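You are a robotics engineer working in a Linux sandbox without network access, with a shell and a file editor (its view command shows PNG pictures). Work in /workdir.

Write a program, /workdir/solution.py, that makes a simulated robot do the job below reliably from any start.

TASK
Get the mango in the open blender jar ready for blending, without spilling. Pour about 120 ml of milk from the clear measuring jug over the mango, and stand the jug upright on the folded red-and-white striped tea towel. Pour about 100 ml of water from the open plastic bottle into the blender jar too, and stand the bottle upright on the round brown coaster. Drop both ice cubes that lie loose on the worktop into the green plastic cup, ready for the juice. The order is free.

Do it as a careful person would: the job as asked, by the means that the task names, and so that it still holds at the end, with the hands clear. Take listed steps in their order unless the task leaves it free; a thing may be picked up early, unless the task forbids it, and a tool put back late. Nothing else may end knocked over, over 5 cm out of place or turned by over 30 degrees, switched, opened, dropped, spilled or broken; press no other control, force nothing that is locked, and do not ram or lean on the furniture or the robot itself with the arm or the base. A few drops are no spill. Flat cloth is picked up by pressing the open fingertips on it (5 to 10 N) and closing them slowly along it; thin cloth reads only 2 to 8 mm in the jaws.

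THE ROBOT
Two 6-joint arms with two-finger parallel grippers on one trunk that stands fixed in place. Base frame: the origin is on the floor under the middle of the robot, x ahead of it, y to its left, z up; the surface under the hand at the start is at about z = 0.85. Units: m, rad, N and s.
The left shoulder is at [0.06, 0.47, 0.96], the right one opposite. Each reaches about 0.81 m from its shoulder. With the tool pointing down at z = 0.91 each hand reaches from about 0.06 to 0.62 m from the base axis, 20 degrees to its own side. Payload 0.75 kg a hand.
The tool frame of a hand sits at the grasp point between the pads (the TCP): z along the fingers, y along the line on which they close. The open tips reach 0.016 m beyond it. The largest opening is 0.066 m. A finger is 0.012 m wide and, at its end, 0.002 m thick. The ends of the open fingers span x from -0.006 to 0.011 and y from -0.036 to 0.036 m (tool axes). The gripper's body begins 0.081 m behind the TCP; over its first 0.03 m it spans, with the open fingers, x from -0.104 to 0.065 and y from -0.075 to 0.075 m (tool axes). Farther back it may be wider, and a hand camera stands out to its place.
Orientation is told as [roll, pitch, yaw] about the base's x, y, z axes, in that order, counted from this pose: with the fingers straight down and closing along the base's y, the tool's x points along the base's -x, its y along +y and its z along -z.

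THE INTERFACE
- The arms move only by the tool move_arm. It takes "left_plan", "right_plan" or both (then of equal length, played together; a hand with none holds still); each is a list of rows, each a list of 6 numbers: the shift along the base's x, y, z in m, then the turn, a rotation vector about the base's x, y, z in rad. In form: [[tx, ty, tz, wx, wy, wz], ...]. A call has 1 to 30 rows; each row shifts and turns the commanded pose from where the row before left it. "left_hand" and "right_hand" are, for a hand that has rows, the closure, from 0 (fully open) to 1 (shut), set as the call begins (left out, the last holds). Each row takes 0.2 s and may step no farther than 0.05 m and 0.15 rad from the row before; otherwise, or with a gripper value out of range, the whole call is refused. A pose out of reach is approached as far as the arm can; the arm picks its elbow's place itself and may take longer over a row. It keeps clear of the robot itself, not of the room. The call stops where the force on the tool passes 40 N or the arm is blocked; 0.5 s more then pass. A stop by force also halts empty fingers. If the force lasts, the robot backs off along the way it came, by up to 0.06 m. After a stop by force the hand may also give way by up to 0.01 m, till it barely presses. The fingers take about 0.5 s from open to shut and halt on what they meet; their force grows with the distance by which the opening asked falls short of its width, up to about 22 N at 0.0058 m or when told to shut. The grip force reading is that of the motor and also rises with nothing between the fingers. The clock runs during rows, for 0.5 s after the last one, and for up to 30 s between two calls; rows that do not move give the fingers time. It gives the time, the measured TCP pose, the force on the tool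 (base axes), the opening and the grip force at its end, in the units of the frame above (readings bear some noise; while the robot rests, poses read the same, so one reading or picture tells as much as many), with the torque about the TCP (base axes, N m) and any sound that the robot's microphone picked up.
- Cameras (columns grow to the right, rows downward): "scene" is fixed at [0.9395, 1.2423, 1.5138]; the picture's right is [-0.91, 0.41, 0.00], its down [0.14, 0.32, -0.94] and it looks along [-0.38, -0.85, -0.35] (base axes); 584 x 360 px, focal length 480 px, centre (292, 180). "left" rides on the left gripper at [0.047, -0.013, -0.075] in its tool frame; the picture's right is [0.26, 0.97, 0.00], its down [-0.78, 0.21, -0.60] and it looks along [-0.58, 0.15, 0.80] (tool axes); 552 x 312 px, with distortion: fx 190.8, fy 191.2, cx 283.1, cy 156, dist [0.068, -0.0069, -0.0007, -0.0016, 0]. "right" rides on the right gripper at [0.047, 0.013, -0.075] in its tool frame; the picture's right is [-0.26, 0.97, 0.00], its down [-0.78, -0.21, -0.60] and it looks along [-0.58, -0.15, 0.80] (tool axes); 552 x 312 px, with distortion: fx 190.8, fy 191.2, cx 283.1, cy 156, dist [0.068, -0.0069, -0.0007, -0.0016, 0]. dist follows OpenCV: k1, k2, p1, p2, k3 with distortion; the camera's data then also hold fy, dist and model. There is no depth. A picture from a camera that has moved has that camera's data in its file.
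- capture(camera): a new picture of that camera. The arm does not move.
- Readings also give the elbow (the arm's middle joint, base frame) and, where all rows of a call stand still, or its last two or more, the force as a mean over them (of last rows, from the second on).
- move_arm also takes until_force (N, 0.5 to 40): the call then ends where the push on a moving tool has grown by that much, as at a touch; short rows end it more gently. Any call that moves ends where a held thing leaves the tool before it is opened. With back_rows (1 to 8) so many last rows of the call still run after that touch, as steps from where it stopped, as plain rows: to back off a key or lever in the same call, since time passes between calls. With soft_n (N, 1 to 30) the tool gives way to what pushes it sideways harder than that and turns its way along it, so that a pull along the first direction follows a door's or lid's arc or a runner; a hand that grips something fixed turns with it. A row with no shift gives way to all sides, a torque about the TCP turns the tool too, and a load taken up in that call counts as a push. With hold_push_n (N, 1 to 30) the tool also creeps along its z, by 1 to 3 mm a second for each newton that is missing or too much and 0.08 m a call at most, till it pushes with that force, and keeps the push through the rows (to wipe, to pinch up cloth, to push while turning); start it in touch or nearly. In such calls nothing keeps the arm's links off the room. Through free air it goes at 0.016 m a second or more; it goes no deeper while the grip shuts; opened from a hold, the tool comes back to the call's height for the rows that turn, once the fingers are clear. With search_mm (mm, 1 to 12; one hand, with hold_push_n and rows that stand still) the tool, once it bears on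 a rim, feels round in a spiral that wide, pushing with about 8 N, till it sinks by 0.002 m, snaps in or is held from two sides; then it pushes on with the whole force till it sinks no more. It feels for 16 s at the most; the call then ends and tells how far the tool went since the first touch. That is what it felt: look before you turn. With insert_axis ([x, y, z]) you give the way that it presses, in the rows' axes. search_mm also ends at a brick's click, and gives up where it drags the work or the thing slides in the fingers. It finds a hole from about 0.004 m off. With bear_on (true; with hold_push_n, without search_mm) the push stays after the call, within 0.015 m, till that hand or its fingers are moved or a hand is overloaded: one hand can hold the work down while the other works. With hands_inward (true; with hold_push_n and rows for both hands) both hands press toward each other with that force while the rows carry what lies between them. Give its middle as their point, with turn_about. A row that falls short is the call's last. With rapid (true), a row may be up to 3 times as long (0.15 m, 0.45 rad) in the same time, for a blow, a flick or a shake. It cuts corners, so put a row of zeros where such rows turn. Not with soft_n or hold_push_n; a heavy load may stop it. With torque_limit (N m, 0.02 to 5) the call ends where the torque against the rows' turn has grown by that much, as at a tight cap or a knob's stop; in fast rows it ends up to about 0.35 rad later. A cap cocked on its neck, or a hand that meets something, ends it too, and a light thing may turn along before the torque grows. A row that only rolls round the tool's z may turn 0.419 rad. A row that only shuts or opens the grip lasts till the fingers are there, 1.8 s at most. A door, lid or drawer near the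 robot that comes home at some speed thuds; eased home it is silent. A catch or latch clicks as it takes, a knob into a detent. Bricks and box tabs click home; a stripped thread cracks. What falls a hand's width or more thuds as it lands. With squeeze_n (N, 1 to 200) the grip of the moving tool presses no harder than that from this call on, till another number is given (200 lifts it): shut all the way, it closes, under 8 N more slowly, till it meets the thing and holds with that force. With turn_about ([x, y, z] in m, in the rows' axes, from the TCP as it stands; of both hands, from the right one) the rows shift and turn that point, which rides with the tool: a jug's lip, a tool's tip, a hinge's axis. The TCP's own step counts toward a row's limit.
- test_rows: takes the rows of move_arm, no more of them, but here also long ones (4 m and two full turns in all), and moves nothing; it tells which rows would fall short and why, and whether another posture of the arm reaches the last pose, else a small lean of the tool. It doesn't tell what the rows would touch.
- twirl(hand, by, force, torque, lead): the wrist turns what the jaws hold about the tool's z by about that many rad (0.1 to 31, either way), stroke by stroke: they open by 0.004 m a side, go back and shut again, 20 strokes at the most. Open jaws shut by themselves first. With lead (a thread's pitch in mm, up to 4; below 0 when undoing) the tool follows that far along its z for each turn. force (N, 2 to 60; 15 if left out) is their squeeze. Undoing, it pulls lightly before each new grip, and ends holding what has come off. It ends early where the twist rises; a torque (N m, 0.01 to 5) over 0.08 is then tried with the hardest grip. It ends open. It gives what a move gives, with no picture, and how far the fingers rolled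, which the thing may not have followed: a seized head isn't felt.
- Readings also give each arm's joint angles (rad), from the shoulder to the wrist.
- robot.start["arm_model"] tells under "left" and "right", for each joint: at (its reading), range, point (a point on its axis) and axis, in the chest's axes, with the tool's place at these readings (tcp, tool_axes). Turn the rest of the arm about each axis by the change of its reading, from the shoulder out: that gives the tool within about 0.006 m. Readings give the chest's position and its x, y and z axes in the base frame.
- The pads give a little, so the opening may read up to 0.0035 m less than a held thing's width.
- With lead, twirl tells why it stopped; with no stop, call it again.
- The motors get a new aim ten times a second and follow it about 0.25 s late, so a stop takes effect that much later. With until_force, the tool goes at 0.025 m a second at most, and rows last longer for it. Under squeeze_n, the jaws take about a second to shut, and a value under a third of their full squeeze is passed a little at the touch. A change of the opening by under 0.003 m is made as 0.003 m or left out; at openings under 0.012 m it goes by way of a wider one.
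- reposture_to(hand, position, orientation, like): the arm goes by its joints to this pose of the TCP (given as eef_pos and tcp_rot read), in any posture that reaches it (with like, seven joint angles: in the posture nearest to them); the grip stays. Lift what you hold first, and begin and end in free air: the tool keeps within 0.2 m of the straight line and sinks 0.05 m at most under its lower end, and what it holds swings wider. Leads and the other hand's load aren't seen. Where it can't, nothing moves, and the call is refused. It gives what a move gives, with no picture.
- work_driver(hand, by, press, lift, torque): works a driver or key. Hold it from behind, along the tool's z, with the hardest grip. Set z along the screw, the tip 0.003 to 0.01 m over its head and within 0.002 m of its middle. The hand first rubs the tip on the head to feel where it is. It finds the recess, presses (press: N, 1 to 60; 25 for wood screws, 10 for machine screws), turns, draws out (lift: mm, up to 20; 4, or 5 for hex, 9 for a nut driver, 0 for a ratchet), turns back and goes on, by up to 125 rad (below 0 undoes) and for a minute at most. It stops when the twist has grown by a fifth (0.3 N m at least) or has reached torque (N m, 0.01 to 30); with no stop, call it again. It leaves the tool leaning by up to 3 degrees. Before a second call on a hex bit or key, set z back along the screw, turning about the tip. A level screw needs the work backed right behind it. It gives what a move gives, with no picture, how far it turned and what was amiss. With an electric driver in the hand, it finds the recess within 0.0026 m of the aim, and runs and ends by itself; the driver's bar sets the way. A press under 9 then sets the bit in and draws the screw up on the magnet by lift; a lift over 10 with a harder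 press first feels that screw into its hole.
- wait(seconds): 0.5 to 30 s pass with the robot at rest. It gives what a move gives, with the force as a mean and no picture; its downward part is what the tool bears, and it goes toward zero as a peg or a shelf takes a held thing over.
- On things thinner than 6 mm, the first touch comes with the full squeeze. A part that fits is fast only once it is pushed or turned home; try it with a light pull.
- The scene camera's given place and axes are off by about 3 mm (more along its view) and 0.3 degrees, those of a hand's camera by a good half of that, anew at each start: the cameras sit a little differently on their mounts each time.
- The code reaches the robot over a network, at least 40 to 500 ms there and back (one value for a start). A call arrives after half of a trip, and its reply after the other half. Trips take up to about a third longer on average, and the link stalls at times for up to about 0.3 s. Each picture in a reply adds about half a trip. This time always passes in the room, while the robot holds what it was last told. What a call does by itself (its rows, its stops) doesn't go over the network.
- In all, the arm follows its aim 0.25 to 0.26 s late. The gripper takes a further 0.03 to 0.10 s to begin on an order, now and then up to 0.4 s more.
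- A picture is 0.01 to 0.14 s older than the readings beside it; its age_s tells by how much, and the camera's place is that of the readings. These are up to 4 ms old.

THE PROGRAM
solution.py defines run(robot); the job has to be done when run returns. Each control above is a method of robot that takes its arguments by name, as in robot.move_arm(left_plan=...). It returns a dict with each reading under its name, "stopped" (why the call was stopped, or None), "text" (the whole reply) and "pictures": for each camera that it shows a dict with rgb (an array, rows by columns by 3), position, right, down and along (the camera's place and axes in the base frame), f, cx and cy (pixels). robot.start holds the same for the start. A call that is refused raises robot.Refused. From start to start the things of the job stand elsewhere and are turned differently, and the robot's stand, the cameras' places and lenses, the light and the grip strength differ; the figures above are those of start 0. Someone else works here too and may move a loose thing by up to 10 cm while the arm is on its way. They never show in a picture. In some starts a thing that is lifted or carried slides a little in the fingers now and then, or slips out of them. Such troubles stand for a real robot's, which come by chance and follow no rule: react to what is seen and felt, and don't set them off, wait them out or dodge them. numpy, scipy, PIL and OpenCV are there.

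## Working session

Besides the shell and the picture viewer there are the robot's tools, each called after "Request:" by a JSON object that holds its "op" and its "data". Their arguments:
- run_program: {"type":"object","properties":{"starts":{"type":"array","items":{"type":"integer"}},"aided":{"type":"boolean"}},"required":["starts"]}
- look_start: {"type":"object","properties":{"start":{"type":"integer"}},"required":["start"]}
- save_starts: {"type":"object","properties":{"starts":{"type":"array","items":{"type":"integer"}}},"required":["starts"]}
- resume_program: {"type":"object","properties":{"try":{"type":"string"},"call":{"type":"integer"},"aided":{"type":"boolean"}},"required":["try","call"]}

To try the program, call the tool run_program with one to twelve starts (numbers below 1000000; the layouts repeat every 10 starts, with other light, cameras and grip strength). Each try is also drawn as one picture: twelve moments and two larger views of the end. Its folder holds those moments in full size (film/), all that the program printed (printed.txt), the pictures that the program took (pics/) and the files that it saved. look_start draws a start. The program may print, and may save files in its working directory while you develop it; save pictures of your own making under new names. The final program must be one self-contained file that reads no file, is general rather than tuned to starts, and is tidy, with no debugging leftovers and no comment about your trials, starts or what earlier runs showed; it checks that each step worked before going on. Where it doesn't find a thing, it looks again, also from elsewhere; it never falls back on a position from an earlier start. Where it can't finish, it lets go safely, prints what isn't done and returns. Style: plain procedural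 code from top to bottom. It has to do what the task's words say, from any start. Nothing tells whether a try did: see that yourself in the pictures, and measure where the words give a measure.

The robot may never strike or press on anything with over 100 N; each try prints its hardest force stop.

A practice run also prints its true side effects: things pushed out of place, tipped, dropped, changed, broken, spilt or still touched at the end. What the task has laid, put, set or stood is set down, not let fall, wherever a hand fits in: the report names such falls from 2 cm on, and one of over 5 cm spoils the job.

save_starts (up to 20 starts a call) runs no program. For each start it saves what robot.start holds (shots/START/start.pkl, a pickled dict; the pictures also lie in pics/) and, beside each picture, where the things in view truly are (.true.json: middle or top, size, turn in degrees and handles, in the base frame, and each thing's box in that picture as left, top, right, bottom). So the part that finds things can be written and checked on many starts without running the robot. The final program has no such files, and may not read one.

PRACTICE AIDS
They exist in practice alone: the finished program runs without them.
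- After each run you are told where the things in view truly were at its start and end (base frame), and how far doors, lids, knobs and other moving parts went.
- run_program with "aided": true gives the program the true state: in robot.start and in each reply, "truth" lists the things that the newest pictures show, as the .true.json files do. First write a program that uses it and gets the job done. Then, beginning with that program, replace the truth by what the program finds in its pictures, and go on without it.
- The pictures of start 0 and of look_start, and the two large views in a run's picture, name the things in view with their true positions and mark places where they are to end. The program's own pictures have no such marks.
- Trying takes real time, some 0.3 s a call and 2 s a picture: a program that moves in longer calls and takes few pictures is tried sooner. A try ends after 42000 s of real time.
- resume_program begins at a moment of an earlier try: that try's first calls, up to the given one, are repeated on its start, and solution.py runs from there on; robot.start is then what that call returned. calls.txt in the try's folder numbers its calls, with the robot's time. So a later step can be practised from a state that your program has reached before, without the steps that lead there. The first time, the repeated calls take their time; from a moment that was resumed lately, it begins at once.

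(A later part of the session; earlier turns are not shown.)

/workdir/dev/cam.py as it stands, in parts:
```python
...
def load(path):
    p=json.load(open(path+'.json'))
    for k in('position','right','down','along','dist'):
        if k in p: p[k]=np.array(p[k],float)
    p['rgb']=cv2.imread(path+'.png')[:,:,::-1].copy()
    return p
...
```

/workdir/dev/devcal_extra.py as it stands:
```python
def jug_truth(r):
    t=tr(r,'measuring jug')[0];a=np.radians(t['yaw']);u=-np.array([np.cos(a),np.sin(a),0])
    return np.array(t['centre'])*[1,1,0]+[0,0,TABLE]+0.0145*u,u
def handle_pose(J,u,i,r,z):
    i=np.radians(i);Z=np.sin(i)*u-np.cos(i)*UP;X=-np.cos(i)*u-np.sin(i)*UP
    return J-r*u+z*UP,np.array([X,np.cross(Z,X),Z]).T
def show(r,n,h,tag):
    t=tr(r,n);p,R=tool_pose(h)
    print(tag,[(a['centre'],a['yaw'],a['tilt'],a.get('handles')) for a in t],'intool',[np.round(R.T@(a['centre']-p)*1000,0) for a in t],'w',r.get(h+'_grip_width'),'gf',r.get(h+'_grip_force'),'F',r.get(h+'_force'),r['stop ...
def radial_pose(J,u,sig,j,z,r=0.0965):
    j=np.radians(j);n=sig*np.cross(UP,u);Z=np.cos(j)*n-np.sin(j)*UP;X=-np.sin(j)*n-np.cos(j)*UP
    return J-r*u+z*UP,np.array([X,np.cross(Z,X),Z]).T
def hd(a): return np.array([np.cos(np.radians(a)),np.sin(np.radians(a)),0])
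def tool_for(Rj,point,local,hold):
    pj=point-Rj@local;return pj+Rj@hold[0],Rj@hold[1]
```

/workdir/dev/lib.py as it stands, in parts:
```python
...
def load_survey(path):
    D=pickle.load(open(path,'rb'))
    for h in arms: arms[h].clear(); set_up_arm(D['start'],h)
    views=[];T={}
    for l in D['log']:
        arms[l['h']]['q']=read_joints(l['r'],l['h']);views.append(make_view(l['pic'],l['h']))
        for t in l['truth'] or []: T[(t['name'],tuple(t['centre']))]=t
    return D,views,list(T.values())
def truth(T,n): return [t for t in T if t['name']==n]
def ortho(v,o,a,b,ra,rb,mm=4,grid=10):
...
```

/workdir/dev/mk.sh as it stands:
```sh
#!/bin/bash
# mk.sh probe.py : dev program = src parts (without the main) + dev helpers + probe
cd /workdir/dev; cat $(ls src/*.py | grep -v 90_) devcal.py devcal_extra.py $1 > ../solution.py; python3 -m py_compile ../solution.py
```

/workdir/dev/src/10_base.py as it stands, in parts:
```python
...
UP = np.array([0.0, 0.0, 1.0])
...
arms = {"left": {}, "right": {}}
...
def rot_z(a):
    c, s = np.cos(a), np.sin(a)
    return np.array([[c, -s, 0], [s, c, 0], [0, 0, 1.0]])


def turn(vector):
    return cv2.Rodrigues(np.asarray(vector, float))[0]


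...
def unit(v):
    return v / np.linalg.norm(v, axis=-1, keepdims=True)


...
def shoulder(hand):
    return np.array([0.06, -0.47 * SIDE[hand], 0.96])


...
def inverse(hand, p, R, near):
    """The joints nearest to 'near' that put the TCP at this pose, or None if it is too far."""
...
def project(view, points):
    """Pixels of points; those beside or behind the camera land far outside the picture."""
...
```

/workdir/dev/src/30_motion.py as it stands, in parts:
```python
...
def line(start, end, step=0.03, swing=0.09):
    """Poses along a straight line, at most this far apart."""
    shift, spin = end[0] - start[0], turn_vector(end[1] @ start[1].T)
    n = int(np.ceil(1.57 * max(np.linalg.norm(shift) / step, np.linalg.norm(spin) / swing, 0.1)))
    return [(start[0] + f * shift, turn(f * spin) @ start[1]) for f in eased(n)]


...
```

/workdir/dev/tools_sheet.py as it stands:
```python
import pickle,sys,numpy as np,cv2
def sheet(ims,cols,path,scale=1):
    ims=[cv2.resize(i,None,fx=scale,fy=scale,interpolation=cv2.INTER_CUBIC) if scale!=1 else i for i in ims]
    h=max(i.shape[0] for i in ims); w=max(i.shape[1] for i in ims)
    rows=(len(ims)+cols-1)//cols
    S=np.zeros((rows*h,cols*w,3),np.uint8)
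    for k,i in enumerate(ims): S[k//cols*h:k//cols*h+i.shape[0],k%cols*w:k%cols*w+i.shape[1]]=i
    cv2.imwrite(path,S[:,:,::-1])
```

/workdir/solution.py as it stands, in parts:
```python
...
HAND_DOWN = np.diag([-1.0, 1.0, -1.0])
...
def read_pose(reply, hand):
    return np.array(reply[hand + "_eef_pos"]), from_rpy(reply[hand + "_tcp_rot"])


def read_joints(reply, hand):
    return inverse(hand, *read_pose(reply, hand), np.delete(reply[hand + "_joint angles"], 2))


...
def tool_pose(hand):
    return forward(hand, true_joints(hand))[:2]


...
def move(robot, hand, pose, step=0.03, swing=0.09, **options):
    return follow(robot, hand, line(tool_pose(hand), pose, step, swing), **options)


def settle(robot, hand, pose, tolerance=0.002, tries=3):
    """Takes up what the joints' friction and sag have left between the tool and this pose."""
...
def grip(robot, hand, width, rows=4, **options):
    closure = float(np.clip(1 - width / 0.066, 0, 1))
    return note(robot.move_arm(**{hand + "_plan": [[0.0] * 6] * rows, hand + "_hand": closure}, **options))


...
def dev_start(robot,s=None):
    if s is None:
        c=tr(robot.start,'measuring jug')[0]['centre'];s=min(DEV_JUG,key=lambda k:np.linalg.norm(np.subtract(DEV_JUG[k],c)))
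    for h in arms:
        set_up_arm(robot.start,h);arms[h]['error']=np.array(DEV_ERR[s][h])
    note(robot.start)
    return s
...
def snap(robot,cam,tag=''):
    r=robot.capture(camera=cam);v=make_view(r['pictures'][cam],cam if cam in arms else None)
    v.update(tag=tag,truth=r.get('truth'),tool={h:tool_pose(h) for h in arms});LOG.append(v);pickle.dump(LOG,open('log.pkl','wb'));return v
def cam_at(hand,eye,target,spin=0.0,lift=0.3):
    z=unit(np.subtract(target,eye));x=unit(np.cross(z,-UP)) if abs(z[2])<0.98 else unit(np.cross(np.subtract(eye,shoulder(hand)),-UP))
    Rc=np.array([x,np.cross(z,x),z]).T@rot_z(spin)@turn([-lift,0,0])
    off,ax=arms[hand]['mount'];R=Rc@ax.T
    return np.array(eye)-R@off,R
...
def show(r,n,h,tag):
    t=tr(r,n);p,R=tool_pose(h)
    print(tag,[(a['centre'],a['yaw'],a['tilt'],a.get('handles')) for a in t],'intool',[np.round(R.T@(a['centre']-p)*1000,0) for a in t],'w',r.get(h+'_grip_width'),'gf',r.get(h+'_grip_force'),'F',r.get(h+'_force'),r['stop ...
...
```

View /workdir/runs/006_start7/film.png

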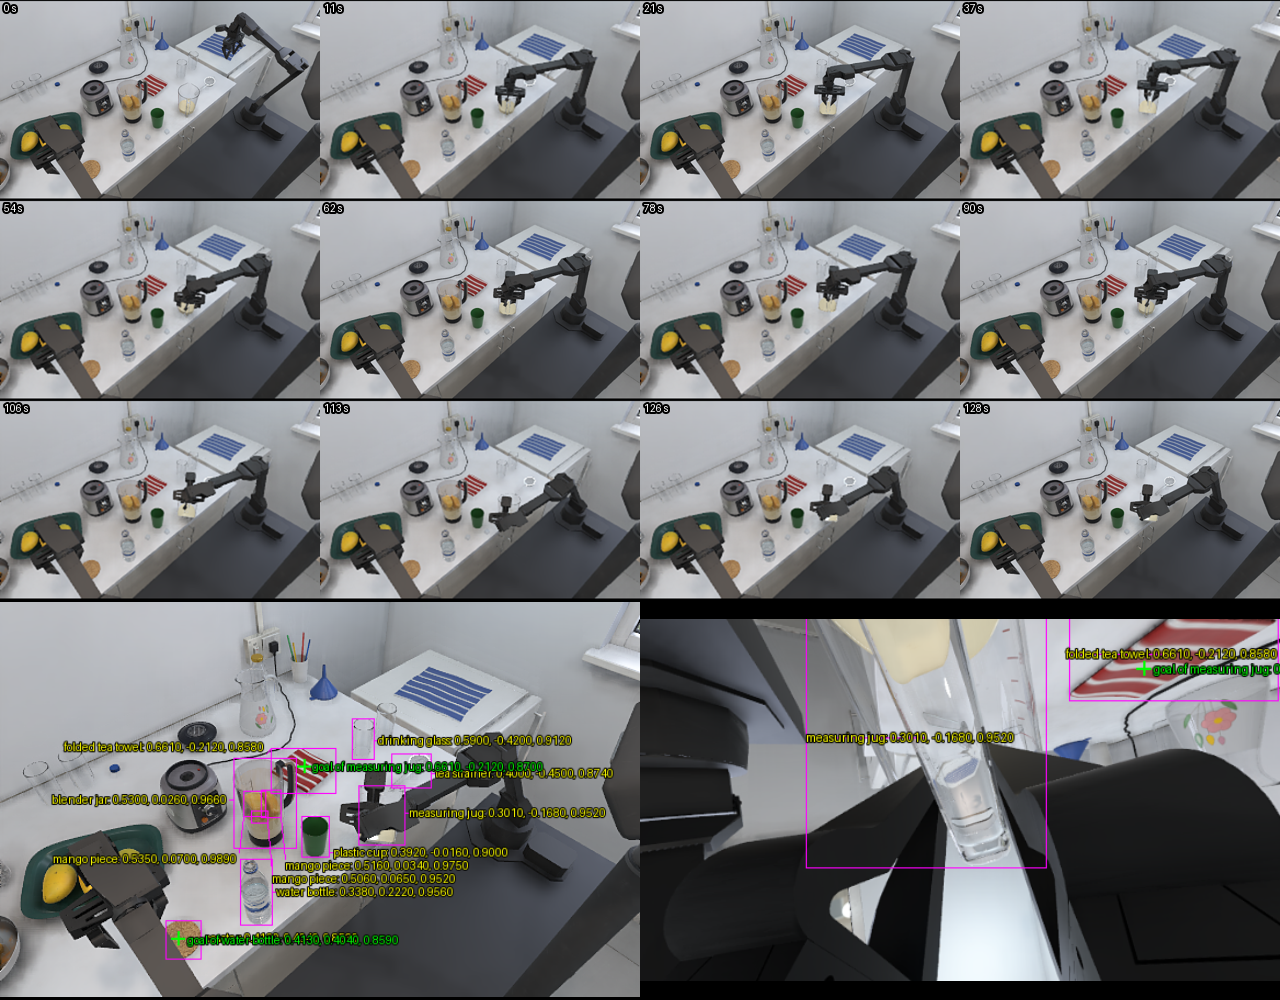

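```bash
cd /workdir/dev; cat > t1.py <<'E'
from lib import *
exec(open('devcal_extra.py').read())
E,TT=pickle.load(open('layouts.pkl','rb'))
for s in range(10):
    T=TT[s];g=lambda n:[ (t['centre'][:2],t['yaw']) for t in truth(T,n)]
    print(s,'jug',g('measuring jug'),'jar',g('blender jar'),'towel',g('folded tea towel'),'cup',g('plastic cup')[0][0],'bot',g('water bottle')[0][0],'co',g('coaster')[0][0],'ice',g('ice cube'))
D,V,T=load_survey('../runs/004_start7/cal.pkl');h='right';arms[h]['error']=np.array(E[7][h])
r={'truth':T};tr=lambda r,n:truth(r['truth'],n)
J,u=jug_truth(r);p,R=radial_pose(J,u,1,30,0.075)
Rj=np.array([u,np.cross(UP,u),UP]).T;hold=(Rj.T@(p-J),Rj.T@R)
jar=np.array([0.53,0.052,1.082]);lip=np.array([0.07,0,0.145])
for W,B in[(-55,25),(-40,25),(-30,15),(-65,15)]:
  w=hd(W);q=np.array([0,0,1.5,0,1,0.]);print(W,B)
  for th,back,up in[(0,0.09,0.04),(40,0.07,0.04),(62,0.035,0.04),(68,0.03,0.035),(74,0.025,0.03),(80,0.02,0.03)]:
    Rj=turn(np.cross(UP,w)*np.radians(th))@rot_z(np.radians(W+B))
    P=tool_for(Rj,jar-back*w+up*UP,lip,hold);q2=inverse(h,*P,q)
    print(th,P[0],np.linalg.norm(P[0]-.2*P[1][:,2]-shoulder(h)).round(3),q2)
    if q2 is not None:q=q2
E
python3 t1.py
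```

```text
0 jug [([0.304, -0.139], 98.0)] jar [([0.48, 0.076], -90.0)] towel [([0.611, -0.185], 92.0)] cup [0.305, 0.044] bot [0.462, 0.243] co [0.423, 0.491] ice [([0.285, 0.258], 46.0), ([0.246, 0.216], 179.0)]
1 jug [([0.281, -0.243], 84.0)] jar [([0.48, 0.026], -90.0)] towel [([0.629, -0.236], -174.0)] cup [0.26, 0.033] bot [0.368, 0.204] co [0.353, 0.357] ice [([0.243, 0.132], -175.0), ([0.348, 0.081], -110.0)]
2 jug [([0.317, -0.246], 158.0)] jar [([0.48, -0.024], -90.0)] towel [([0.563, -0.227], 100.0)] cup [0.352, -0.067] bot [0.422, 0.174] co [0.334, 0.359] ice [([0.276, 0.18], -127.0), ([0.241, 0.09], -111.0)]
3 jug [([0.322, -0.177], -31.0)] jar [([0.48, 0.026], -90.0)] towel [([0.636, -0.227], -28.0)] cup [0.263, 0.0] bot [0.413, 0.212] co [0.401, 0.352] ice [([0.433, 0.141], -104.0), ([0.286, 0.089], -15.0)]
4 jug [([0.358, -0.237], 97.0)] jar [([0.53, -0.024], -90.0)] towel [([0.583, -0.259], 158.0)] cup [0.334, -0.065] bot [0.446, 0.186] co [0.377, 0.353] ice [([0.293, 0.191], 111.0), ([0.3, 0.104], 175.0)]
5 jug [([0.349, -0.271], -40.0)] jar [([0.48, -0.024], -90.0)] towel [([0.637, -0.223], 90.0)] cup [0.268, -0.092] bot [0.395, 0.132] co [0.383, 0.294] ice [([0.382, -0.035], 164.0), ([0.249, 0.07], 10.0)]
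6 jug [([0.367, -0.157], 173.0)] jar [([0.53, 0.026], -90.0)] towel [([0.689, -0.245], 175.0)] cup [0.341, 0.027] bot [0.359, 0.315] co [0.47, 0.32] ice [([0.32, 0.214], -107.0), ([0.405, 0.213], 173.0)]
7 jug [([0.352, -0.216], 130.0)] jar [([0.53, 0.026], -90.0)] towel [([0.661, -0.212], 98.0)] cup [0.392, -0.016] bot [0.338, 0.222] co [0.413, 0.404] ice [([0.359, 0.084], 13.0), ([0.315, -0.015], -1.0)]
8 jug [([0.313, -0.346], -9.0)] jar [([0.48, -0.074], -90.0)] towel [([0.613, -0.318], -159.0)] cup [0.319, -0.079] bot [0.391, 0.158] co [0.408, 0.344] ice [([0.285, 0.077], 59.0), ([0.268, 0.129], 179.0)]
9 jug [([0.328, -0.222], 124.0)] jar [([0.48, 0.026], -90.0)] towel [([0.567, -0.239], -94.0)] cup [0.287, 0.022] bot [0.283, 0.34] co [0.417, 0.383] ice [([0.348, 0.246], 176.0), ([0.379, 0.197], 45.0)]
-55 25
0 [0.3342 0.209  1.052 ] 0.593 [ 1.2299  0.8422  0.6054 -0.2562  0.6702  0.2946]
40 [0.3401 0.2005 1.1654] 0.58 [1.1417 0.6655 0.7852 0.4313 0.2952 0.1968]
62 [0.3762 0.149  1.2224] 0.557 [ 1.029   0.5182  1.0064  1.7499  0.2482 -0.8004]
68 [0.3855 0.1357 1.2307] 0.55 [ 1.0037  0.4939  1.0615  2.0656  0.2934 -1.0273]
74 [0.3956 0.1213 1.2378] 0.543 [ 0.9778  0.4725  1.1143  2.2907  0.3548 -1.1619]
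80 [0.4063 0.106  1.2485] 0.538 [ 0.9516  0.4534  1.1494  2.4293  0.412  -1.2061]
-40 25
0 [0.3002 0.1529 1.052 ] 0.532 [ 1.1657  0.5099  1.1969  0.3152  0.4102 -0.3626]
40 [0.3081 0.1463 1.1654] 0.536 [ 1.0516  0.4429  1.1628  1.3177  0.4862 -0.7322]
62 [0.3563 0.1059 1.2224] 0.534 [ 0.9162  0.4131  1.1776  1.7495  0.6285 -0.7946]
68 [0.3688 0.0954 1.2307] 0.532 [ 0.8873  0.412   1.1939  1.8671  0.6636 -0.8117]
74 [0.3822 0.0842 1.2378] 0.53 [ 0.8584  0.4129  1.2102  1.9762  0.7009 -0.8191]
80 [0.3966 0.0721 1.2485] 0.529 [ 0.8298  0.4146  1.2115  2.0621  0.7317 -0.7965]
-30 15
0 [0.2912 0.1401 1.052 ] 0.517 [ 1.1724  0.4527  1.2913  0.3296  0.3729 -0.377 ]
40 [0.3022 0.1338 1.1718] 0.543 [ 1.034   0.4201  1.1173  1.0844  0.6068 -0.4493]
62 [0.3592 0.1008 1.2311] 0.558 [ 0.8751  0.4569  0.9944  1.3915  0.7656 -0.3363]
68 [0.3741 0.0923 1.2399] 0.56 [ 0.8401  0.4704  0.9815  1.4816  0.7905 -0.3135]
74 [0.3901 0.083  1.2473] 0.561 [ 0.8052  0.4862  0.9689  1.5686  0.8141 -0.2871]
80 [0.4072 0.0731 1.2582] 0.565 [ 0.7708  0.5074  0.935   1.636   0.8346 -0.2322]
-65 15
0 [0.3849 0.2611 1.052 ] 0.677 None
40 [0.3903 0.2497 1.1718] 0.655 None
62 [0.4181 0.19   1.2311] 0.618 None
68 [0.4254 0.1744 1.2399] 0.607 None
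74 [0.4332 0.1576 1.2473] 0.596 [ 1.0428  0.7269  0.5479 -0.1429  0.2204  1.3351]
80 [0.4416 0.1397 1.2582] 0.588 [ 1.0152  0.6505  0.6879 -0.1307  0.0989  1.4149]
```

```bash
cd /workdir/dev; cat > p3.py <<'E'
def run(robot):
    dev_start(robot);h='right';r=robot.start
    for j,z,last in[(20,0.075,0),(42,0.085,0),(30,0.075,1)]:
        r=robot.capture(camera='scene');J,u=jug_truth(r)
        p,R=radial_pose(J,u,1,j,z)
        try:
            move(robot,h,(p-0.06*R[:,2]+[0,0,0.06],R));grip(robot,h,0.032);move(robot,h,(p-0.05*R[:,2],R));settle(robot,h,(p-0.05*R[:,2],R))
            move(robot,h,(p,R),0.015);settle(robot,h,(p,R));print('---',j,np.round((tool_pose(h)[0]-p)*1000,1))
            snap(robot,h)
            r=grip(robot,h,0);show(r,'measuring jug',h,'grip')
            r=move(robot,h,(p+[0,0,0.08],R),0.012);show(r,'measuring jug',h,'lift')
            snap(robot,h)
            if last: break
            r=move(robot,h,(p,R),0.012);settle(robot,h,(p,R));show(r,'measuring jug',h,'down')
            r=grip(robot,h,0.032);show(r,'measuring jug',h,'open')
            move(robot,h,(p-0.06*R[:,2],R))
        except Trouble as e: print(j,e)
    Rj=np.array([u,np.cross(UP,u),UP]).T;hold=(Rj.T@(p-J),Rj.T@R)
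    jar=np.array([0.53,0.052,1.082]);w=hd(-30);lip=np.array([0.07,0,0.145])
    def at(th,back,up):
        Rj=turn(np.cross(UP,w)*np.radians(th))@rot_z(np.radians(-30+10))
        return tool_for(Rj,jar-back*w+up*UP,lip,hold)
    move(robot,h,(p+[0,0,0.23],R))
    move(robot,'left',cam_at('left',[0.50,0.30,1.2],[0.5,0.05,1.08],0,0.0))
    snap(robot,'left')
    for th,back,up in[(0,0.09,0.14),(40,0.06,0.07),(62,0.035,0.04),(68,0.03,0.035),(71,0.025,0.035),(74,0.025,0.03),(77,0.02,0.03),(80,0.02,0.03),(40,0.06,0.07),(0,0.09,0.14)]:
        r=move(robot,h,at(th,back,up));settle(robot,h,at(th,back,up));show(r,'measuring jug',h,f'th{th}')
        snap(robot,'left',f'th{th}')
        if th>60: robot.wait(seconds=4);snap(robot,'left');snap(robot,'scene')
    snap(robot,h)
E
cat > fake.py <<'E'
import sys,pickle,numpy as np,importlib.util,os
s=int(sys.argv[1]);sp=importlib.util.spec_from_file_location('sol','/workdir/solution.py');S=importlib.util.module_from_spec(sp);sp.loader.exec_module(S)
from scipy.spatial.transform import Rotation as Ro
os.chdir('/workdir/tmp')
class Fake:
    class Refused(Exception):pass
    def __init__(self):
        self.start=pickle.load(open(f'/workdir/shots/{s}/start.pkl','rb'));self.start['truth']=pickle.load(open('/workdir/dev/layouts.pkl','rb'))[1][s%10]
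        self.r=dict(self.start);self.q={h:S.read_joints(self.r,h) for h in S.arms};self.rows=0
    def move_arm(self,**k):
        for h in S.arms:
            p,R=S.read_pose(self.r,h)
            for row in k.get(h+'_plan',[]):
                assert np.linalg.norm(row[:3])<=.05 and np.linalg.norm(row[3:])<=.15,row
                p=p+row[:3];R=S.turn(row[3:])@R;self.q[h]=S.inverse(h,p,R,self.q[h]);self.rows+=1
            self.r[h+'_eef_pos']=p;self.r[h+'_tcp_rot']=Ro.from_matrix(R@S.HAND_DOWN.T).as_euler('xyz');self.r[h+'_joint angles']=np.insert(self.q[h],2,0)
        self.r['stopped']=None;return dict(self.r)
    def capture(self,camera): return dict(self.r)
    def wait(self,seconds): return dict(self.r)
S.show=lambda r,n,h,tag:print(tag,S.arms[h]['q'])
f=Fake();S.run(f);print('rows',f.rows)
E
./mk.sh p3.py; python3 fake.py 7
```

```text
--- 20 [ 0. -0.  0.]
grip [ 1.124   0.0482  2.5874 -2.5939  0.7793  2.8698]
lift [ 1.124  -0.2372  2.4975 -2.2438  0.499   2.44  ]
down [ 1.124   0.0482  2.5874 -2.5939  0.7793  2.8698]
open [ 1.124   0.0482  2.5874 -2.5939  0.7793  2.8698]
--- 42 [-0. -0.  0.]
grip [ 1.0612 -0.1081  2.3844 -1.4036  0.2672  1.6222]
lift [ 1.0612 -0.2697  2.2326 -0.6712  0.4468  0.8479]
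down [ 1.0612 -0.1081  2.3844 -1.4036  0.2672  1.6222]
open [ 1.0612 -0.1081  2.3844 -1.4036  0.2672  1.6222]
--- 30 [-0. -0. -0.]
grip [ 1.0982 -0.0401  2.5164 -2.3757  0.4841  2.6228]
lift [ 1.0982 -0.2696  2.3974 -1.613   0.3382  1.7999]
th0 [ 1.212   0.5151  0.8459 -0.0068  0.7263 -0.0146]
th40 [ 1.0482  0.493   0.8518  0.7318  0.6948 -0.0467]
th62 [ 0.902   0.515   0.8377  1.1539  0.7558 -0.0693]
th68 [ 0.8642  0.5302  0.8187  1.2469  0.7774 -0.0472]
th71 [ 0.8403  0.5448  0.7904  1.2823  0.7955 -0.019 ]
th74 [ 0.8264  0.548   0.7998  1.337   0.7975 -0.0215]
th77 [0.8028 0.5648 0.7703 1.3701 0.8138 0.0097]
th80 [0.789  0.5754 0.7524 1.4037 0.8187 0.0373]
th40 [ 1.0482  0.493   0.8518  0.7318  0.6948 -0.0467]
th0 [ 1.212   0.5151  0.8459 -0.0068  0.7263 -0.0146]
rows 299
```

Request:
{"op": "run_program", "data": {"starts": [7], "aided": true}}

```text
start 7: the program ran to its end; ended at 181 s after 107 calls; force stops 1, the hardest at 40 N; side effects: measuring jug is still touched; picture: runs/008_start7/film.png
truly, at the start (base frame, m): measuring jug middle [0.352, -0.216, 0.922], turned 130.0 degrees; blender jar middle [0.53, 0.026, 0.966], turned -90.0 degrees; folded tea towel middle [0.661, -0.212, 0.858], turned 98.0 degrees; water bottle middle [0.338, 0.222, 0.956], turned -136.0 degrees; coaster middle [0.413, 0.404, 0.853], turned 92.0 degrees; ice cube middle [0.359, 0.084, 0.861], turned 13.0 degrees; plastic cup middle [0.392, -0.016, 0.9], turned -178.0 degrees; tea strainer middle [0.4, -0.45, 0.874], turned -90.0 degrees; spoon middle [0.34, 0.75, 0.859], turned -90.0 degrees; drinking glass middle [0.59, -0.42, 0.912], turned -50.0 degrees; drinking glass middle [0.6, -0.55, 0.912], turned -30.0 degrees
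truly, at the end (base frame, m): measuring jug middle [0.369, 0.122, 1.144], turned 162.0 degrees; blender jar middle [0.53, 0.026, 0.966], turned -90.0 degrees; folded tea towel middle [0.661, -0.212, 0.858], turned 98.0 degrees; water bottle middle [0.338, 0.222, 0.956], turned -136.0 degrees; coaster middle [0.413, 0.404, 0.853], turned 92.0 degrees; ice cube middle [0.359, 0.084, 0.861], turned 13.0 degrees; plastic cup middle [0.392, -0.016, 0.9], turned -178.0 degrees; ice cube middle [0.315, -0.015, 0.861], turned -1.0 degrees; mango piece middle [0.535, 0.07, 0.989], turned -15.0 degrees; mango piece middle [0.516, 0.034, 0.975], turned -21.0 degrees; blender speed dial middle [0.645, 0.15, 0.936], turned to 0.0 degrees (shut 0.0, open 120.0); drive coupling middle [0.74, 0.15, 0.993], turned to -0.0 degrees (shut 0.0, open 360.0); safety pin middle [0.74, 0.112, 1.0], slid to -0.0 (shut 0.0, open 0.005); blender base middle [0.74, 0.15, 0.931], turned -90.0 degrees; mango middle [0.668, 0.398, 0.883], turned -28.0 degrees; mango middle [0.7, 0.477, 0.884], turned -20.0 degrees
truly, parts that move: blender speed dial turns from 0 (shut) to 120 (open) degrees: 0 at the start, 0 to 0 on the way, 0 at the end; drive coupling turns from 0 (shut) to 360 (open) degrees: -0 at the start, -0 to -0 on the way, -0 at the end; safety pin slides from 0 (shut) to 5 (open) mm: -0 at the start, -0 to -0 on the way, -0 at the end
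None
open [([0.35, -0.213, 0.922], 131.0, 0, [[0.297, -0.152, 0.93]])] intool [array([  8., -80.,   1.])] w 0.0322 gf 0.1 F [-2.8, 0.0, 5.3] None
--- 42 [ 0.5 -0.1 -1.2]
grip [([0.36, -0.205, 0.923], 130.0, 0, [[0.308, -0.144, 0.93]])] intool [array([ -0., -82.,  16.])] w 0.0092 gf 32.8 F [-9.1, -8.0, 4.3] None
lift [([0.357, -0.205, 0.976], 130.0, 5, [[0.306, -0.144, 0.991]])] intool [array([  4., -81.,  22.])] w 0.0093 gf 33.0 F [2.9, 1.6, -14.6] None
down [([0.361, -0.201, 0.936], 131.0, 8, [[0.309, -0.142, 0.951]])] intool [array([-10., -81.,  12.])] w 0.0093 gf 33.1 F [0.1, 1.1, 2.9] None
open [([0.364, -0.199, 0.922], 130.0, 0, [[0.312, -0.138, 0.93]])] intool [array([ -1., -81.,  24.])] w 0.0322 gf 0.1 F [0.3, 0.9, 1.5] None
--- 30 [ 0.8 -1.3 -3.5]
grip [([0.365, -0.199, 0.923], 130.0, 0, [[0.313, -0.138, 0.93]])] intool [array([ -1., -82.,   0.])] w 0.0086 gf 33.4 F [-0.8, 2.4, 0.0] None
lift [([0.366, -0.198, 0.989], 131.0, 7, [[0.314, -0.138, 1.006]])] intool [array([  7., -82.,   5.])] w 0.0087 gf 32.8 F [1.3, 0.6, -11.3] None
th0 [([0.371, 0.119, 1.148], 162.0, 7, [[0.296, 0.144, 1.165]])] intool [array([  8., -84.,  -4.])] w 0.0087 gf 33.1 F [-9.9, -27.9, -16.1] None
th40 [([0.371, 0.131, 1.136], 165.0, 46, [[0.32, 0.144, 1.197]])] intool [array([ 12., -84.,  10.])] w 0.0087 gf 32.3 F [8.2, 13.0, 2.9] None
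th62 [([0.398, 0.108, 1.169], 178.0, 68, [[0.369, 0.106, 1.244]])] intool [array([  4., -78.,   2.])] w 0.0087 gf 33.0 F [-0.4, 1.9, -7.8] None
th68 [([0.407, 0.105, 1.163], -175.0, 74, [[0.386, 0.1, 1.24]])] intool [array([  8., -81.,   2.])] w 0.0087 gf 33.5 F [-12.7, -13.2, -8.4] None
th71 [([0.411, 0.101, 1.174], -169.0, 76, [[0.392, 0.092, 1.252]])] intool [array([  7., -78.,   3.])] w 0.0086 gf 32.9 F [-14.9, -14.0, -12.6] None
th74 [([0.416, 0.098, 1.18], -162.0, 79, [[0.4, 0.088, 1.259]])] intool [array([  5., -73.,   2.])] w 0.0084 gf 33.2 F [3.7, 3.4, 5.6] None
th77 [([0.421, 0.092, 1.173], -157.0, 81, [[0.409, 0.08, 1.252]])] intool [array([  9., -84.,  -1.])] w 0.0079 gf 32.8 F [-20.2, -18.6, -11.8] None
th80 [([0.424, 0.09, 1.183], -145.0, 84, [[0.415, 0.076, 1.262]])] intool [array([  8., -78.,  -1.])] w 0.0078 gf 33.3 F [-20.4, -19.3, -11.2] None
th40 [([0.376, 0.128, 1.124], 165.0, 45, [[0.325, 0.14, 1.185]])] intool [array([  21., -100.,   11.])] w 0.0078 gf 33.0 F [14.1, 21.0, 3.8] None
th0 [([0.369, 0.12, 1.156], 164.0, 5, [[0.292, 0.141, 1.17]])] intool [array([  2., -82.,  -6.])] w 0.0078 gf 33.2 F [5.1, 12.3, 2.8] None
```

```bash
cd /workdir; cat runs/008_start7/printed.txt | head -8; cut -c1-200 runs/008_start7/calls.txt | grep -n -i stop | head; head -c 1500 runs/008_start7/calls.txt
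```

```text
--- 20 [ 1.6  0.3 -0.6]
grip [([0.352, -0.216, 0.922], 130.0, 0, [[0.3, -0.155, 0.93]])] intool [array([  3., -81.,  -0.])] w 0.008 gf 33.0 F [-4.0, -7.8, 5.4] None
lift [([0.346, -0.22, 0.961], 129.0, 4, [[0.295, -0.159, 0.973]])] intool [array([ 28., -81.,   5.])] w 0.0062 gf 32.8 F [-0.4, 1.9, -16.6] None
down [([0.35, -0.213, 0.923], 131.0, 1, [[0.297, -0.152, 0.931]])] intool [array([ 26., -84.,   0.])] w 0.0062 gf 32.7 F [0.8, 3.5, 10.6] None
open [([0.35, -0.213, 0.922], 131.0, 0, [[0.297, -0.152, 0.93]])] intool [array([  8., -80.,   1.])] w 0.0322 gf 0.1 F [-2.8, 0.0, 5.3] None
--- 42 [ 0.5 -0.1 -1.2]
grip [([0.36, -0.205, 0.923], 130.0, 0, [[0.308, -0.144, 0.93]])] intool [array([ -0., -82.,  16.])] w 0.0092 gf 32.8 F [-9.1, -8.0, 4.3] None
lift [([0.357, -0.205, 0.976], 130.0, 5, [[0.306, -0.144, 0.991]])] intool [array([  4., -81.,  22.])] w 0.0093 gf 33.0 F [2.9, 1.6, -14.6] None
1 0.2 s capture
2 6.5 s move_arm
3 8.3 s move_arm
4 10.3 s move_arm
5 12.6 s move_arm
6 14.0 s move_arm
7 14.3 s capture
8 16.4 s move_arm
9 19.7 s move_arm
10 20.0 s capture
11 23.1 s move_arm
12 24.5 s move_arm
13 26.1 s move_arm
14 27.6 s move_arm
15 29.4 s move_arm
16 31.3 s move_arm
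17 31.7 s capture
18 34.3 s move_arm
19 36.0 s move_arm
20 37.9 s move_arm
21 39.1 s move_arm
22 41.4 s move_arm
23 42.7 s move_arm
24 43.0 s capture
25 45.1 s move_arm
26 48.4 s move_arm
27 48.7 s capture
28 51.5 s move_arm
29 53.0 s move_arm
30 54.3 s move_arm
31 57.0 s move_arm
32 58.8 s move_arm
33 59.2 s capture
34 61.4 s move_arm
35 63.1 s move_arm
36 65.2 s move_arm
37 66.4 s move_arm
38 68.7 s move_arm
39 69.9 s move_arm
40 71.2 s move_arm
41 72.5 s move_arm
42 72.9 s capture
43 74.9 s move_arm
44 78.2 s move_arm
45 78.6 s capture
46 81.6 s move_arm
47 88.5 s move_arm
48 90.2 s move_arm
49 90.5 s capture
50 94.7 s move_arm
51 96.0 s move_arm
52 96.4 s capture
53 100.3 s move_arm
54 101.7 s move_arm
55 103.0 s move_arm
56 104.2 s move_arm
57 104.5 s capture
58 107.2 s move_arm
59 108.4 s move_arm
60 109.7 s move_arm
61 111.0 s move_arm
62 111.4 s capture
63 116.5 s wait
64 116.8 s capture
65 117.3 s capture
66 119.0 s move_arm
67 120.3 s move_arm
68 121.5 s move_arm
69 122.8 s move_arm
70 123.2 s capture
71 128.2 s wait
72 128.6 s capture
73 129.1 s capture
74 130.5 s move_arm
75 131.8 s move_arm
76 133.1 s move_arm
77 134.3 s move_arm
78 134.7 s capture
79 139.7 s wait
80 140.1 s capt
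```

View /workdir/runs/008_start7/film.png

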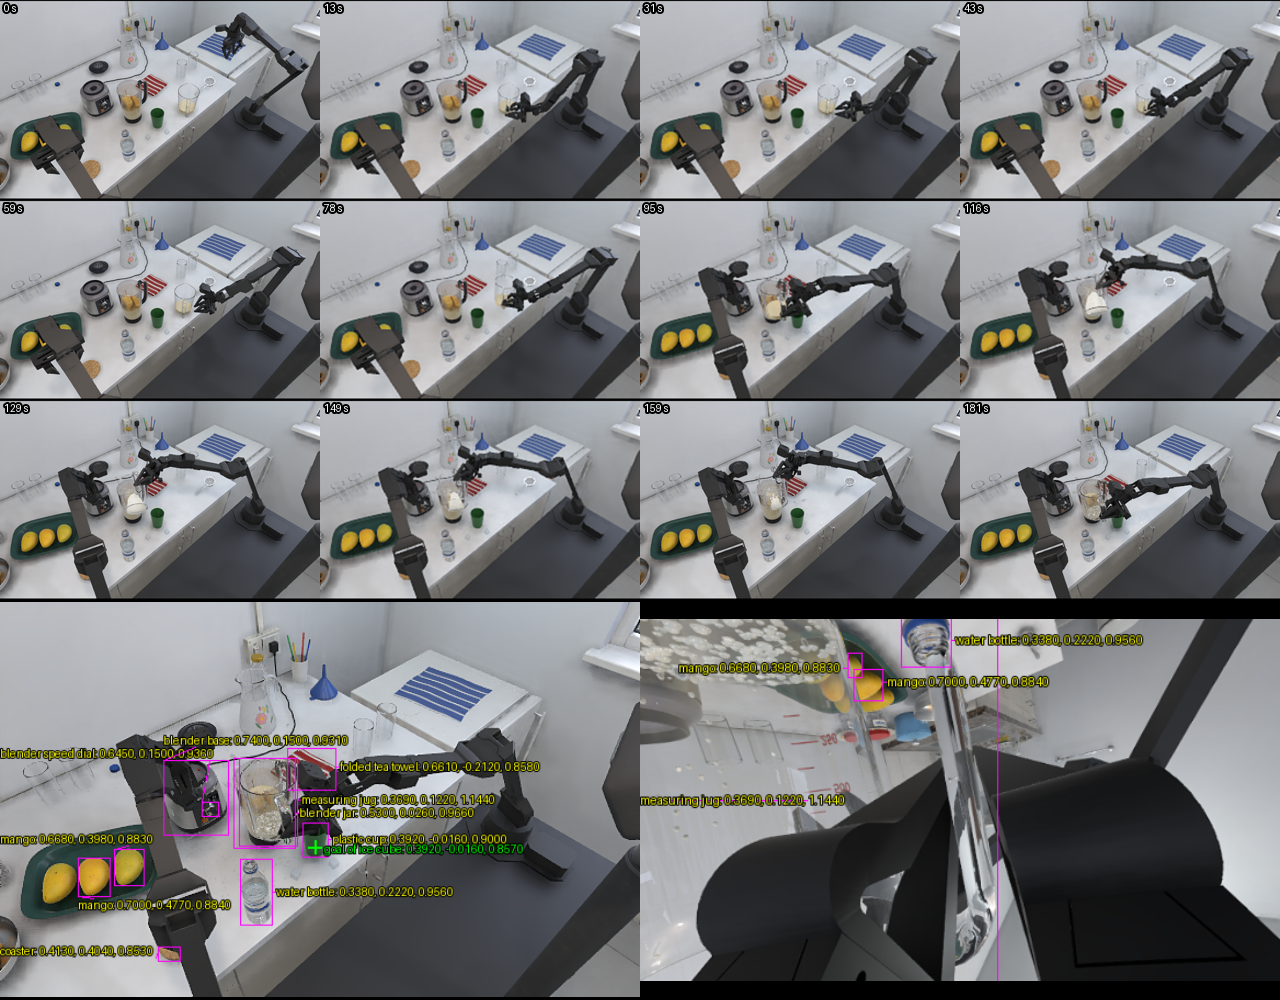

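```bash
cd /workdir/dev
cat > t2.py <<'E'
from lib import *
L=pickle.load(open('../runs/008_start7/log.pkl','rb'))
for i,v in enumerate(L):
    t=truth(v['truth'],'measuring jug');p,R=v['tool']['right']
    print(i,v['hand'],v['tag'],[(a['centre'],a['tilt'],np.round(R.T@(a['centre']-p)*1000)) for a in t],sorted({k for a in v['truth'] for k in a}) if i==12 else '',[a['name'] for a in v['truth']] if i in(12,25) else '')
ids=[i for i,v in enumerate(L) if v['hand']=='left']
sheet([np.rot90(L[i]['rgb'],2)[40:312,120:440] for i in ids[:16]],4,'../tmp/a.png',1)
E
python3 t2.py
```

```text
0 right  [([0.352, -0.216, 0.922], 0, array([  2., -81.,  -0.]))]  
1 right  [([0.346, -0.22, 0.961], 4, array([ 28., -81.,   5.]))]  
2 right  [([0.359, -0.206, 0.922], 0, array([  1., -82.,  16.]))]  
3 right  [([0.357, -0.205, 0.976], 5, array([  4., -81.,  22.]))]  
4 right  [([0.364, -0.199, 0.922], 0, array([  0., -80.,   1.]))]  
5 right  [([0.366, -0.198, 0.989], 7, array([  7., -82.,   5.]))]  
6 left  [([0.366, -0.191, 1.146], 6, array([  7., -82.,   4.]))]  
7 left th0 [([0.371, 0.126, 1.144], 6, array([  8., -81.,   4.]))]  
8 left th40 [([0.37, 0.127, 1.144], 46, array([  8., -79.,   3.]))]  
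9 left th62 [([0.395, 0.109, 1.167], 68, array([  8., -78.,   4.]))]  
10 left  [([0.396, 0.109, 1.167], 68, array([  7., -79.,   4.]))]  
11 None  [([0.396, 0.109, 1.167], 68, array([  7., -79.,   4.]))]  
12 left th68 [([0.406, 0.105, 1.166], 74, array([  7., -78.,   2.]))] ['axis', 'centre', 'foot_top_z', 'handles', 'moves', 'name', 'now', 'pivot', 'shut_open', 'size', 'tilt', 'yaw'] ['measuring jug', 'blender jar', 'folded tea towel', 'water bottle', 'coaster', 'ice cube', 'plastic cup', 'ice cube', 'mango piece', 'mango piece', 'mango piece', 'blender speed dial', 'drive coupling', 'safety pin', 'blender base', 'mango']
13 left  [([0.406, 0.105, 1.166], 74, array([  7., -78.,   2.]))]  
14 None  [([0.406, 0.105, 1.166], 74, array([  7., -78.,   2.]))]  
15 left th71 [([0.411, 0.1, 1.174], 76, array([  7., -78.,   2.]))]  
16 left  [([0.412, 0.1, 1.174], 76, array([  7., -78.,   2.]))]  
17 None  [([0.412, 0.1, 1.174], 76, array([  7., -78.,   2.]))]  
18 left th74 [([0.415, 0.096, 1.175], 79, array([  8., -78.,  -0.]))]  
19 left  [([0.415, 0.096, 1.175], 79, array([  8., -78.,  -0.]))]  
20 None  [([0.415, 0.096, 1.175], 79, array([  8., -78.,  -0.]))]  
21 left th77 [([0.421, 0.093, 1.179], 82, array([  8., -78.,  -0.]))]  
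22 left  [([0.421, 0.093, 1.179], 82, array([  8., -78.,  -0.]))]  
23 None  [([0.421, 0.093, 1.179], 82, array([  8., -78.,  -0.]))]  
24 left th80 [([0.424, 0.09, 1.183], 84, array([  8., -78.,  -1.]))]  
25 left  [([0.424, 0.09, 1.183], 84, array([  8., -78.,  -1.]))]  ['measuring jug', 'blender jar', 'folded tea towel', 'water bottle', 'coaster', 'ice cube', 'plastic cup', 'ice cube', 'mango piece', 'mango piece', 'mango piece', 'blender speed dial', 'drive coupling', 'safety pin', 'blender base', 'mango']
26 None  [([0.424, 0.09, 1.183], 84, array([  8., -78.,  -1.]))]  
27 left th40 [([0.369, 0.124, 1.15], 44, array([  7., -79.,  -0.]))]  
28 left th0 [([0.369, 0.122, 1.145], 5, array([ 10., -81.,   1.]))]  
29 right  [([0.369, 0.122, 1.144], 5, array([ 11., -81.,   2.]))]  
```

View /workdir/tmp/a.png

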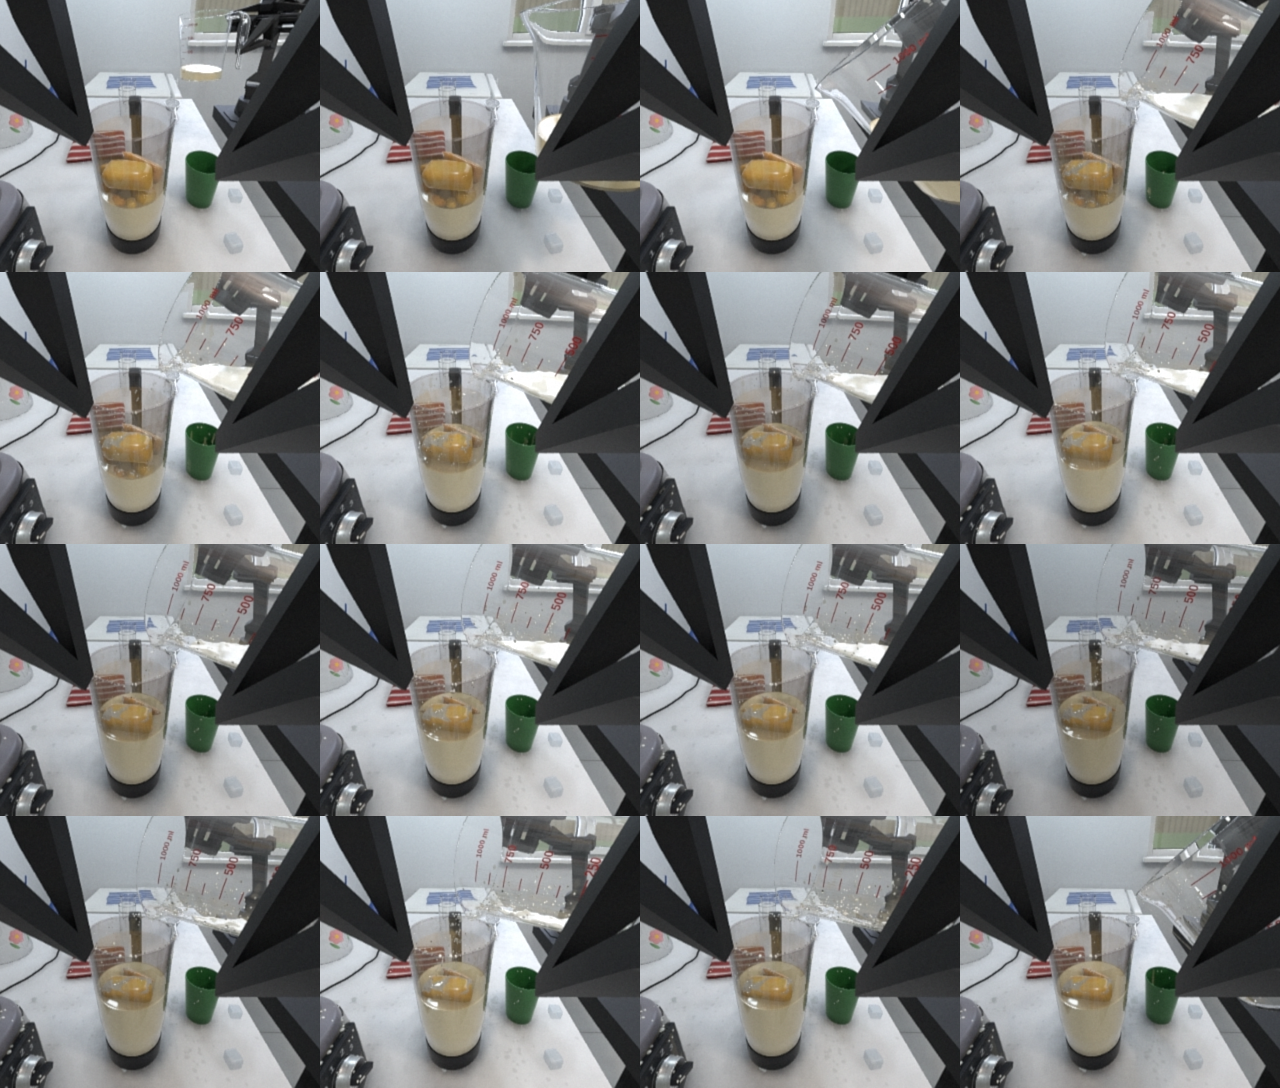

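```bash
cd /workdir/dev; cat > t2.py <<'E'
from lib import *
L=pickle.load(open('../runs/008_start7/log.pkl','rb'))
sheet([cv2.resize(np.rot90(L[i]['rgb'],2)[70:312,170:385],None,fx=3,fy=3,interpolation=cv2.INTER_CUBIC) for i in (9,12)],2,'../tmp/a.png',1)
for i in(9,10,12,15,18,21,24):
    t=truth(L[i]['truth'],'measuring jug')[0];p,R=L[i]['tool']['right']
    c=np.array(t['centre']);print(t)
E
python3 t2.py
```

```text
{'name': 'measuring jug', 'centre': [0.395, 0.109, 1.167], 'size': [0.173, 0.12, 0.145], 'yaw': -180.0, 'tilt': 68, 'foot_top_z': [1.049, 1.285], 'handles': [[0.367, 0.105, 1.243]]}
{'name': 'measuring jug', 'centre': [0.396, 0.109, 1.167], 'size': [0.173, 0.12, 0.145], 'yaw': 180.0, 'tilt': 68, 'foot_top_z': [1.05, 1.285], 'handles': [[0.367, 0.105, 1.243]]}
{'name': 'measuring jug', 'centre': [0.406, 0.105, 1.166], 'size': [0.173, 0.12, 0.145], 'yaw': -174.0, 'tilt': 74, 'foot_top_z': [1.053, 1.279], 'handles': [[0.385, 0.099, 1.244]]}
{'name': 'measuring jug', 'centre': [0.411, 0.1, 1.174], 'size': [0.173, 0.12, 0.145], 'yaw': -169.0, 'tilt': 76, 'foot_top_z': [1.063, 1.285], 'handles': [[0.393, 0.092, 1.252]]}
{'name': 'measuring jug', 'centre': [0.415, 0.096, 1.175], 'size': [0.173, 0.12, 0.145], 'yaw': -162.0, 'tilt': 79, 'foot_top_z': [1.065, 1.285], 'handles': [[0.399, 0.085, 1.253]]}
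{'name': 'measuring jug', 'centre': [0.421, 0.093, 1.179], 'size': [0.173, 0.12, 0.145], 'yaw': -153.0, 'tilt': 82, 'foot_top_z': [1.073, 1.286], 'handles': [[0.409, 0.08, 1.258]]}
{'name': 'measuring jug', 'centre': [0.424, 0.09, 1.183], 'size': [0.173, 0.12, 0.145], 'yaw': -144.0, 'tilt': 84, 'foot_top_z': [1.079, 1.287], 'handles': [[0.415, 0.076, 1.262]]}
```

View /workdir/tmp/a.png

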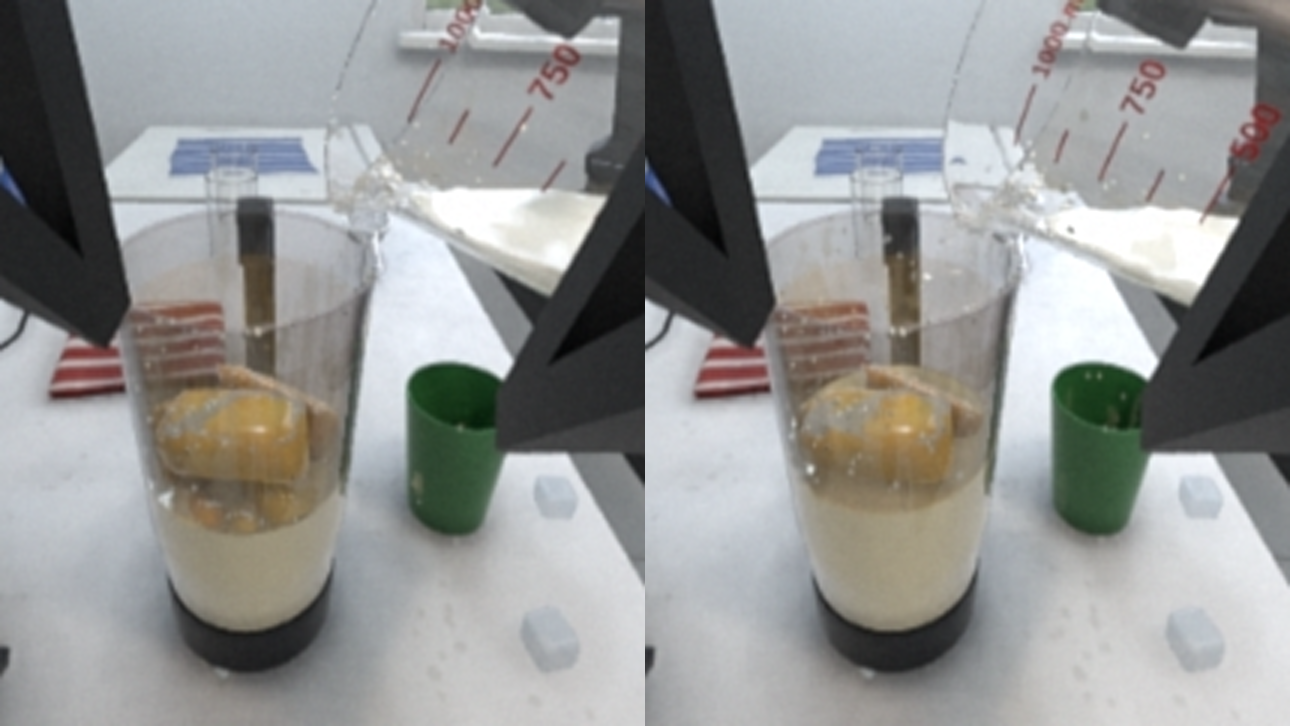

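```bash
cd /workdir/dev; cat >> lib.py <<'E'
def unwrap(v,c,rad,zs,angs):
    """rows: heights zs (top first), columns: angles from the direction toward the camera"""
    a0=np.arctan2(*(v['t']-c)[[1,0]]);A=a0+np.radians(angs)[None];Z=np.asarray(zs)[:,None];r=rad(Z)
    P=np.stack([c[0]+r*np.cos(A),c[1]+r*np.sin(A),c[2]+Z+0*A],-1)
    u=project(v,P).astype(np.float32);return cv2.remap(v['rgb'],u[...,0],u[...,1],cv2.INTER_CUBIC)
E
cat > t2.py <<'E'
from lib import *
L=pickle.load(open('../runs/008_start7/log.pkl','rb'))
c=np.array([.53,.052,.85]);v=L[7]
d=unit((v['t']-c)*[1,1,0]);a=np.cross(UP,d)
ims=[ortho(L[i],c,a,UP,(-80,80),(-10,250),3,10) for i in (6,28)]
zs=np.arange(.25,-.01,-1/3000)
for i in(6,28):
    im=unwrap(L[i],c,lambda z:.04+.02*z/.232,zs,np.arange(-80,80,1.)).copy()
    for z in range(0,250,10): cv2.line(im,(0,int((250-z)*3)),(8,int((250-z)*3)),(255,0,255));cv2.putText(im,str(z),(10,int((250-z)*3)+4),0,.35,(200,0,0))
    ims.append(im[:780])
cv2.imwrite('../tmp/a.png',np.hstack([i[:780] for i in ims])[...,::-1])
E
python3 t2.py
```

```text
(no output)
```

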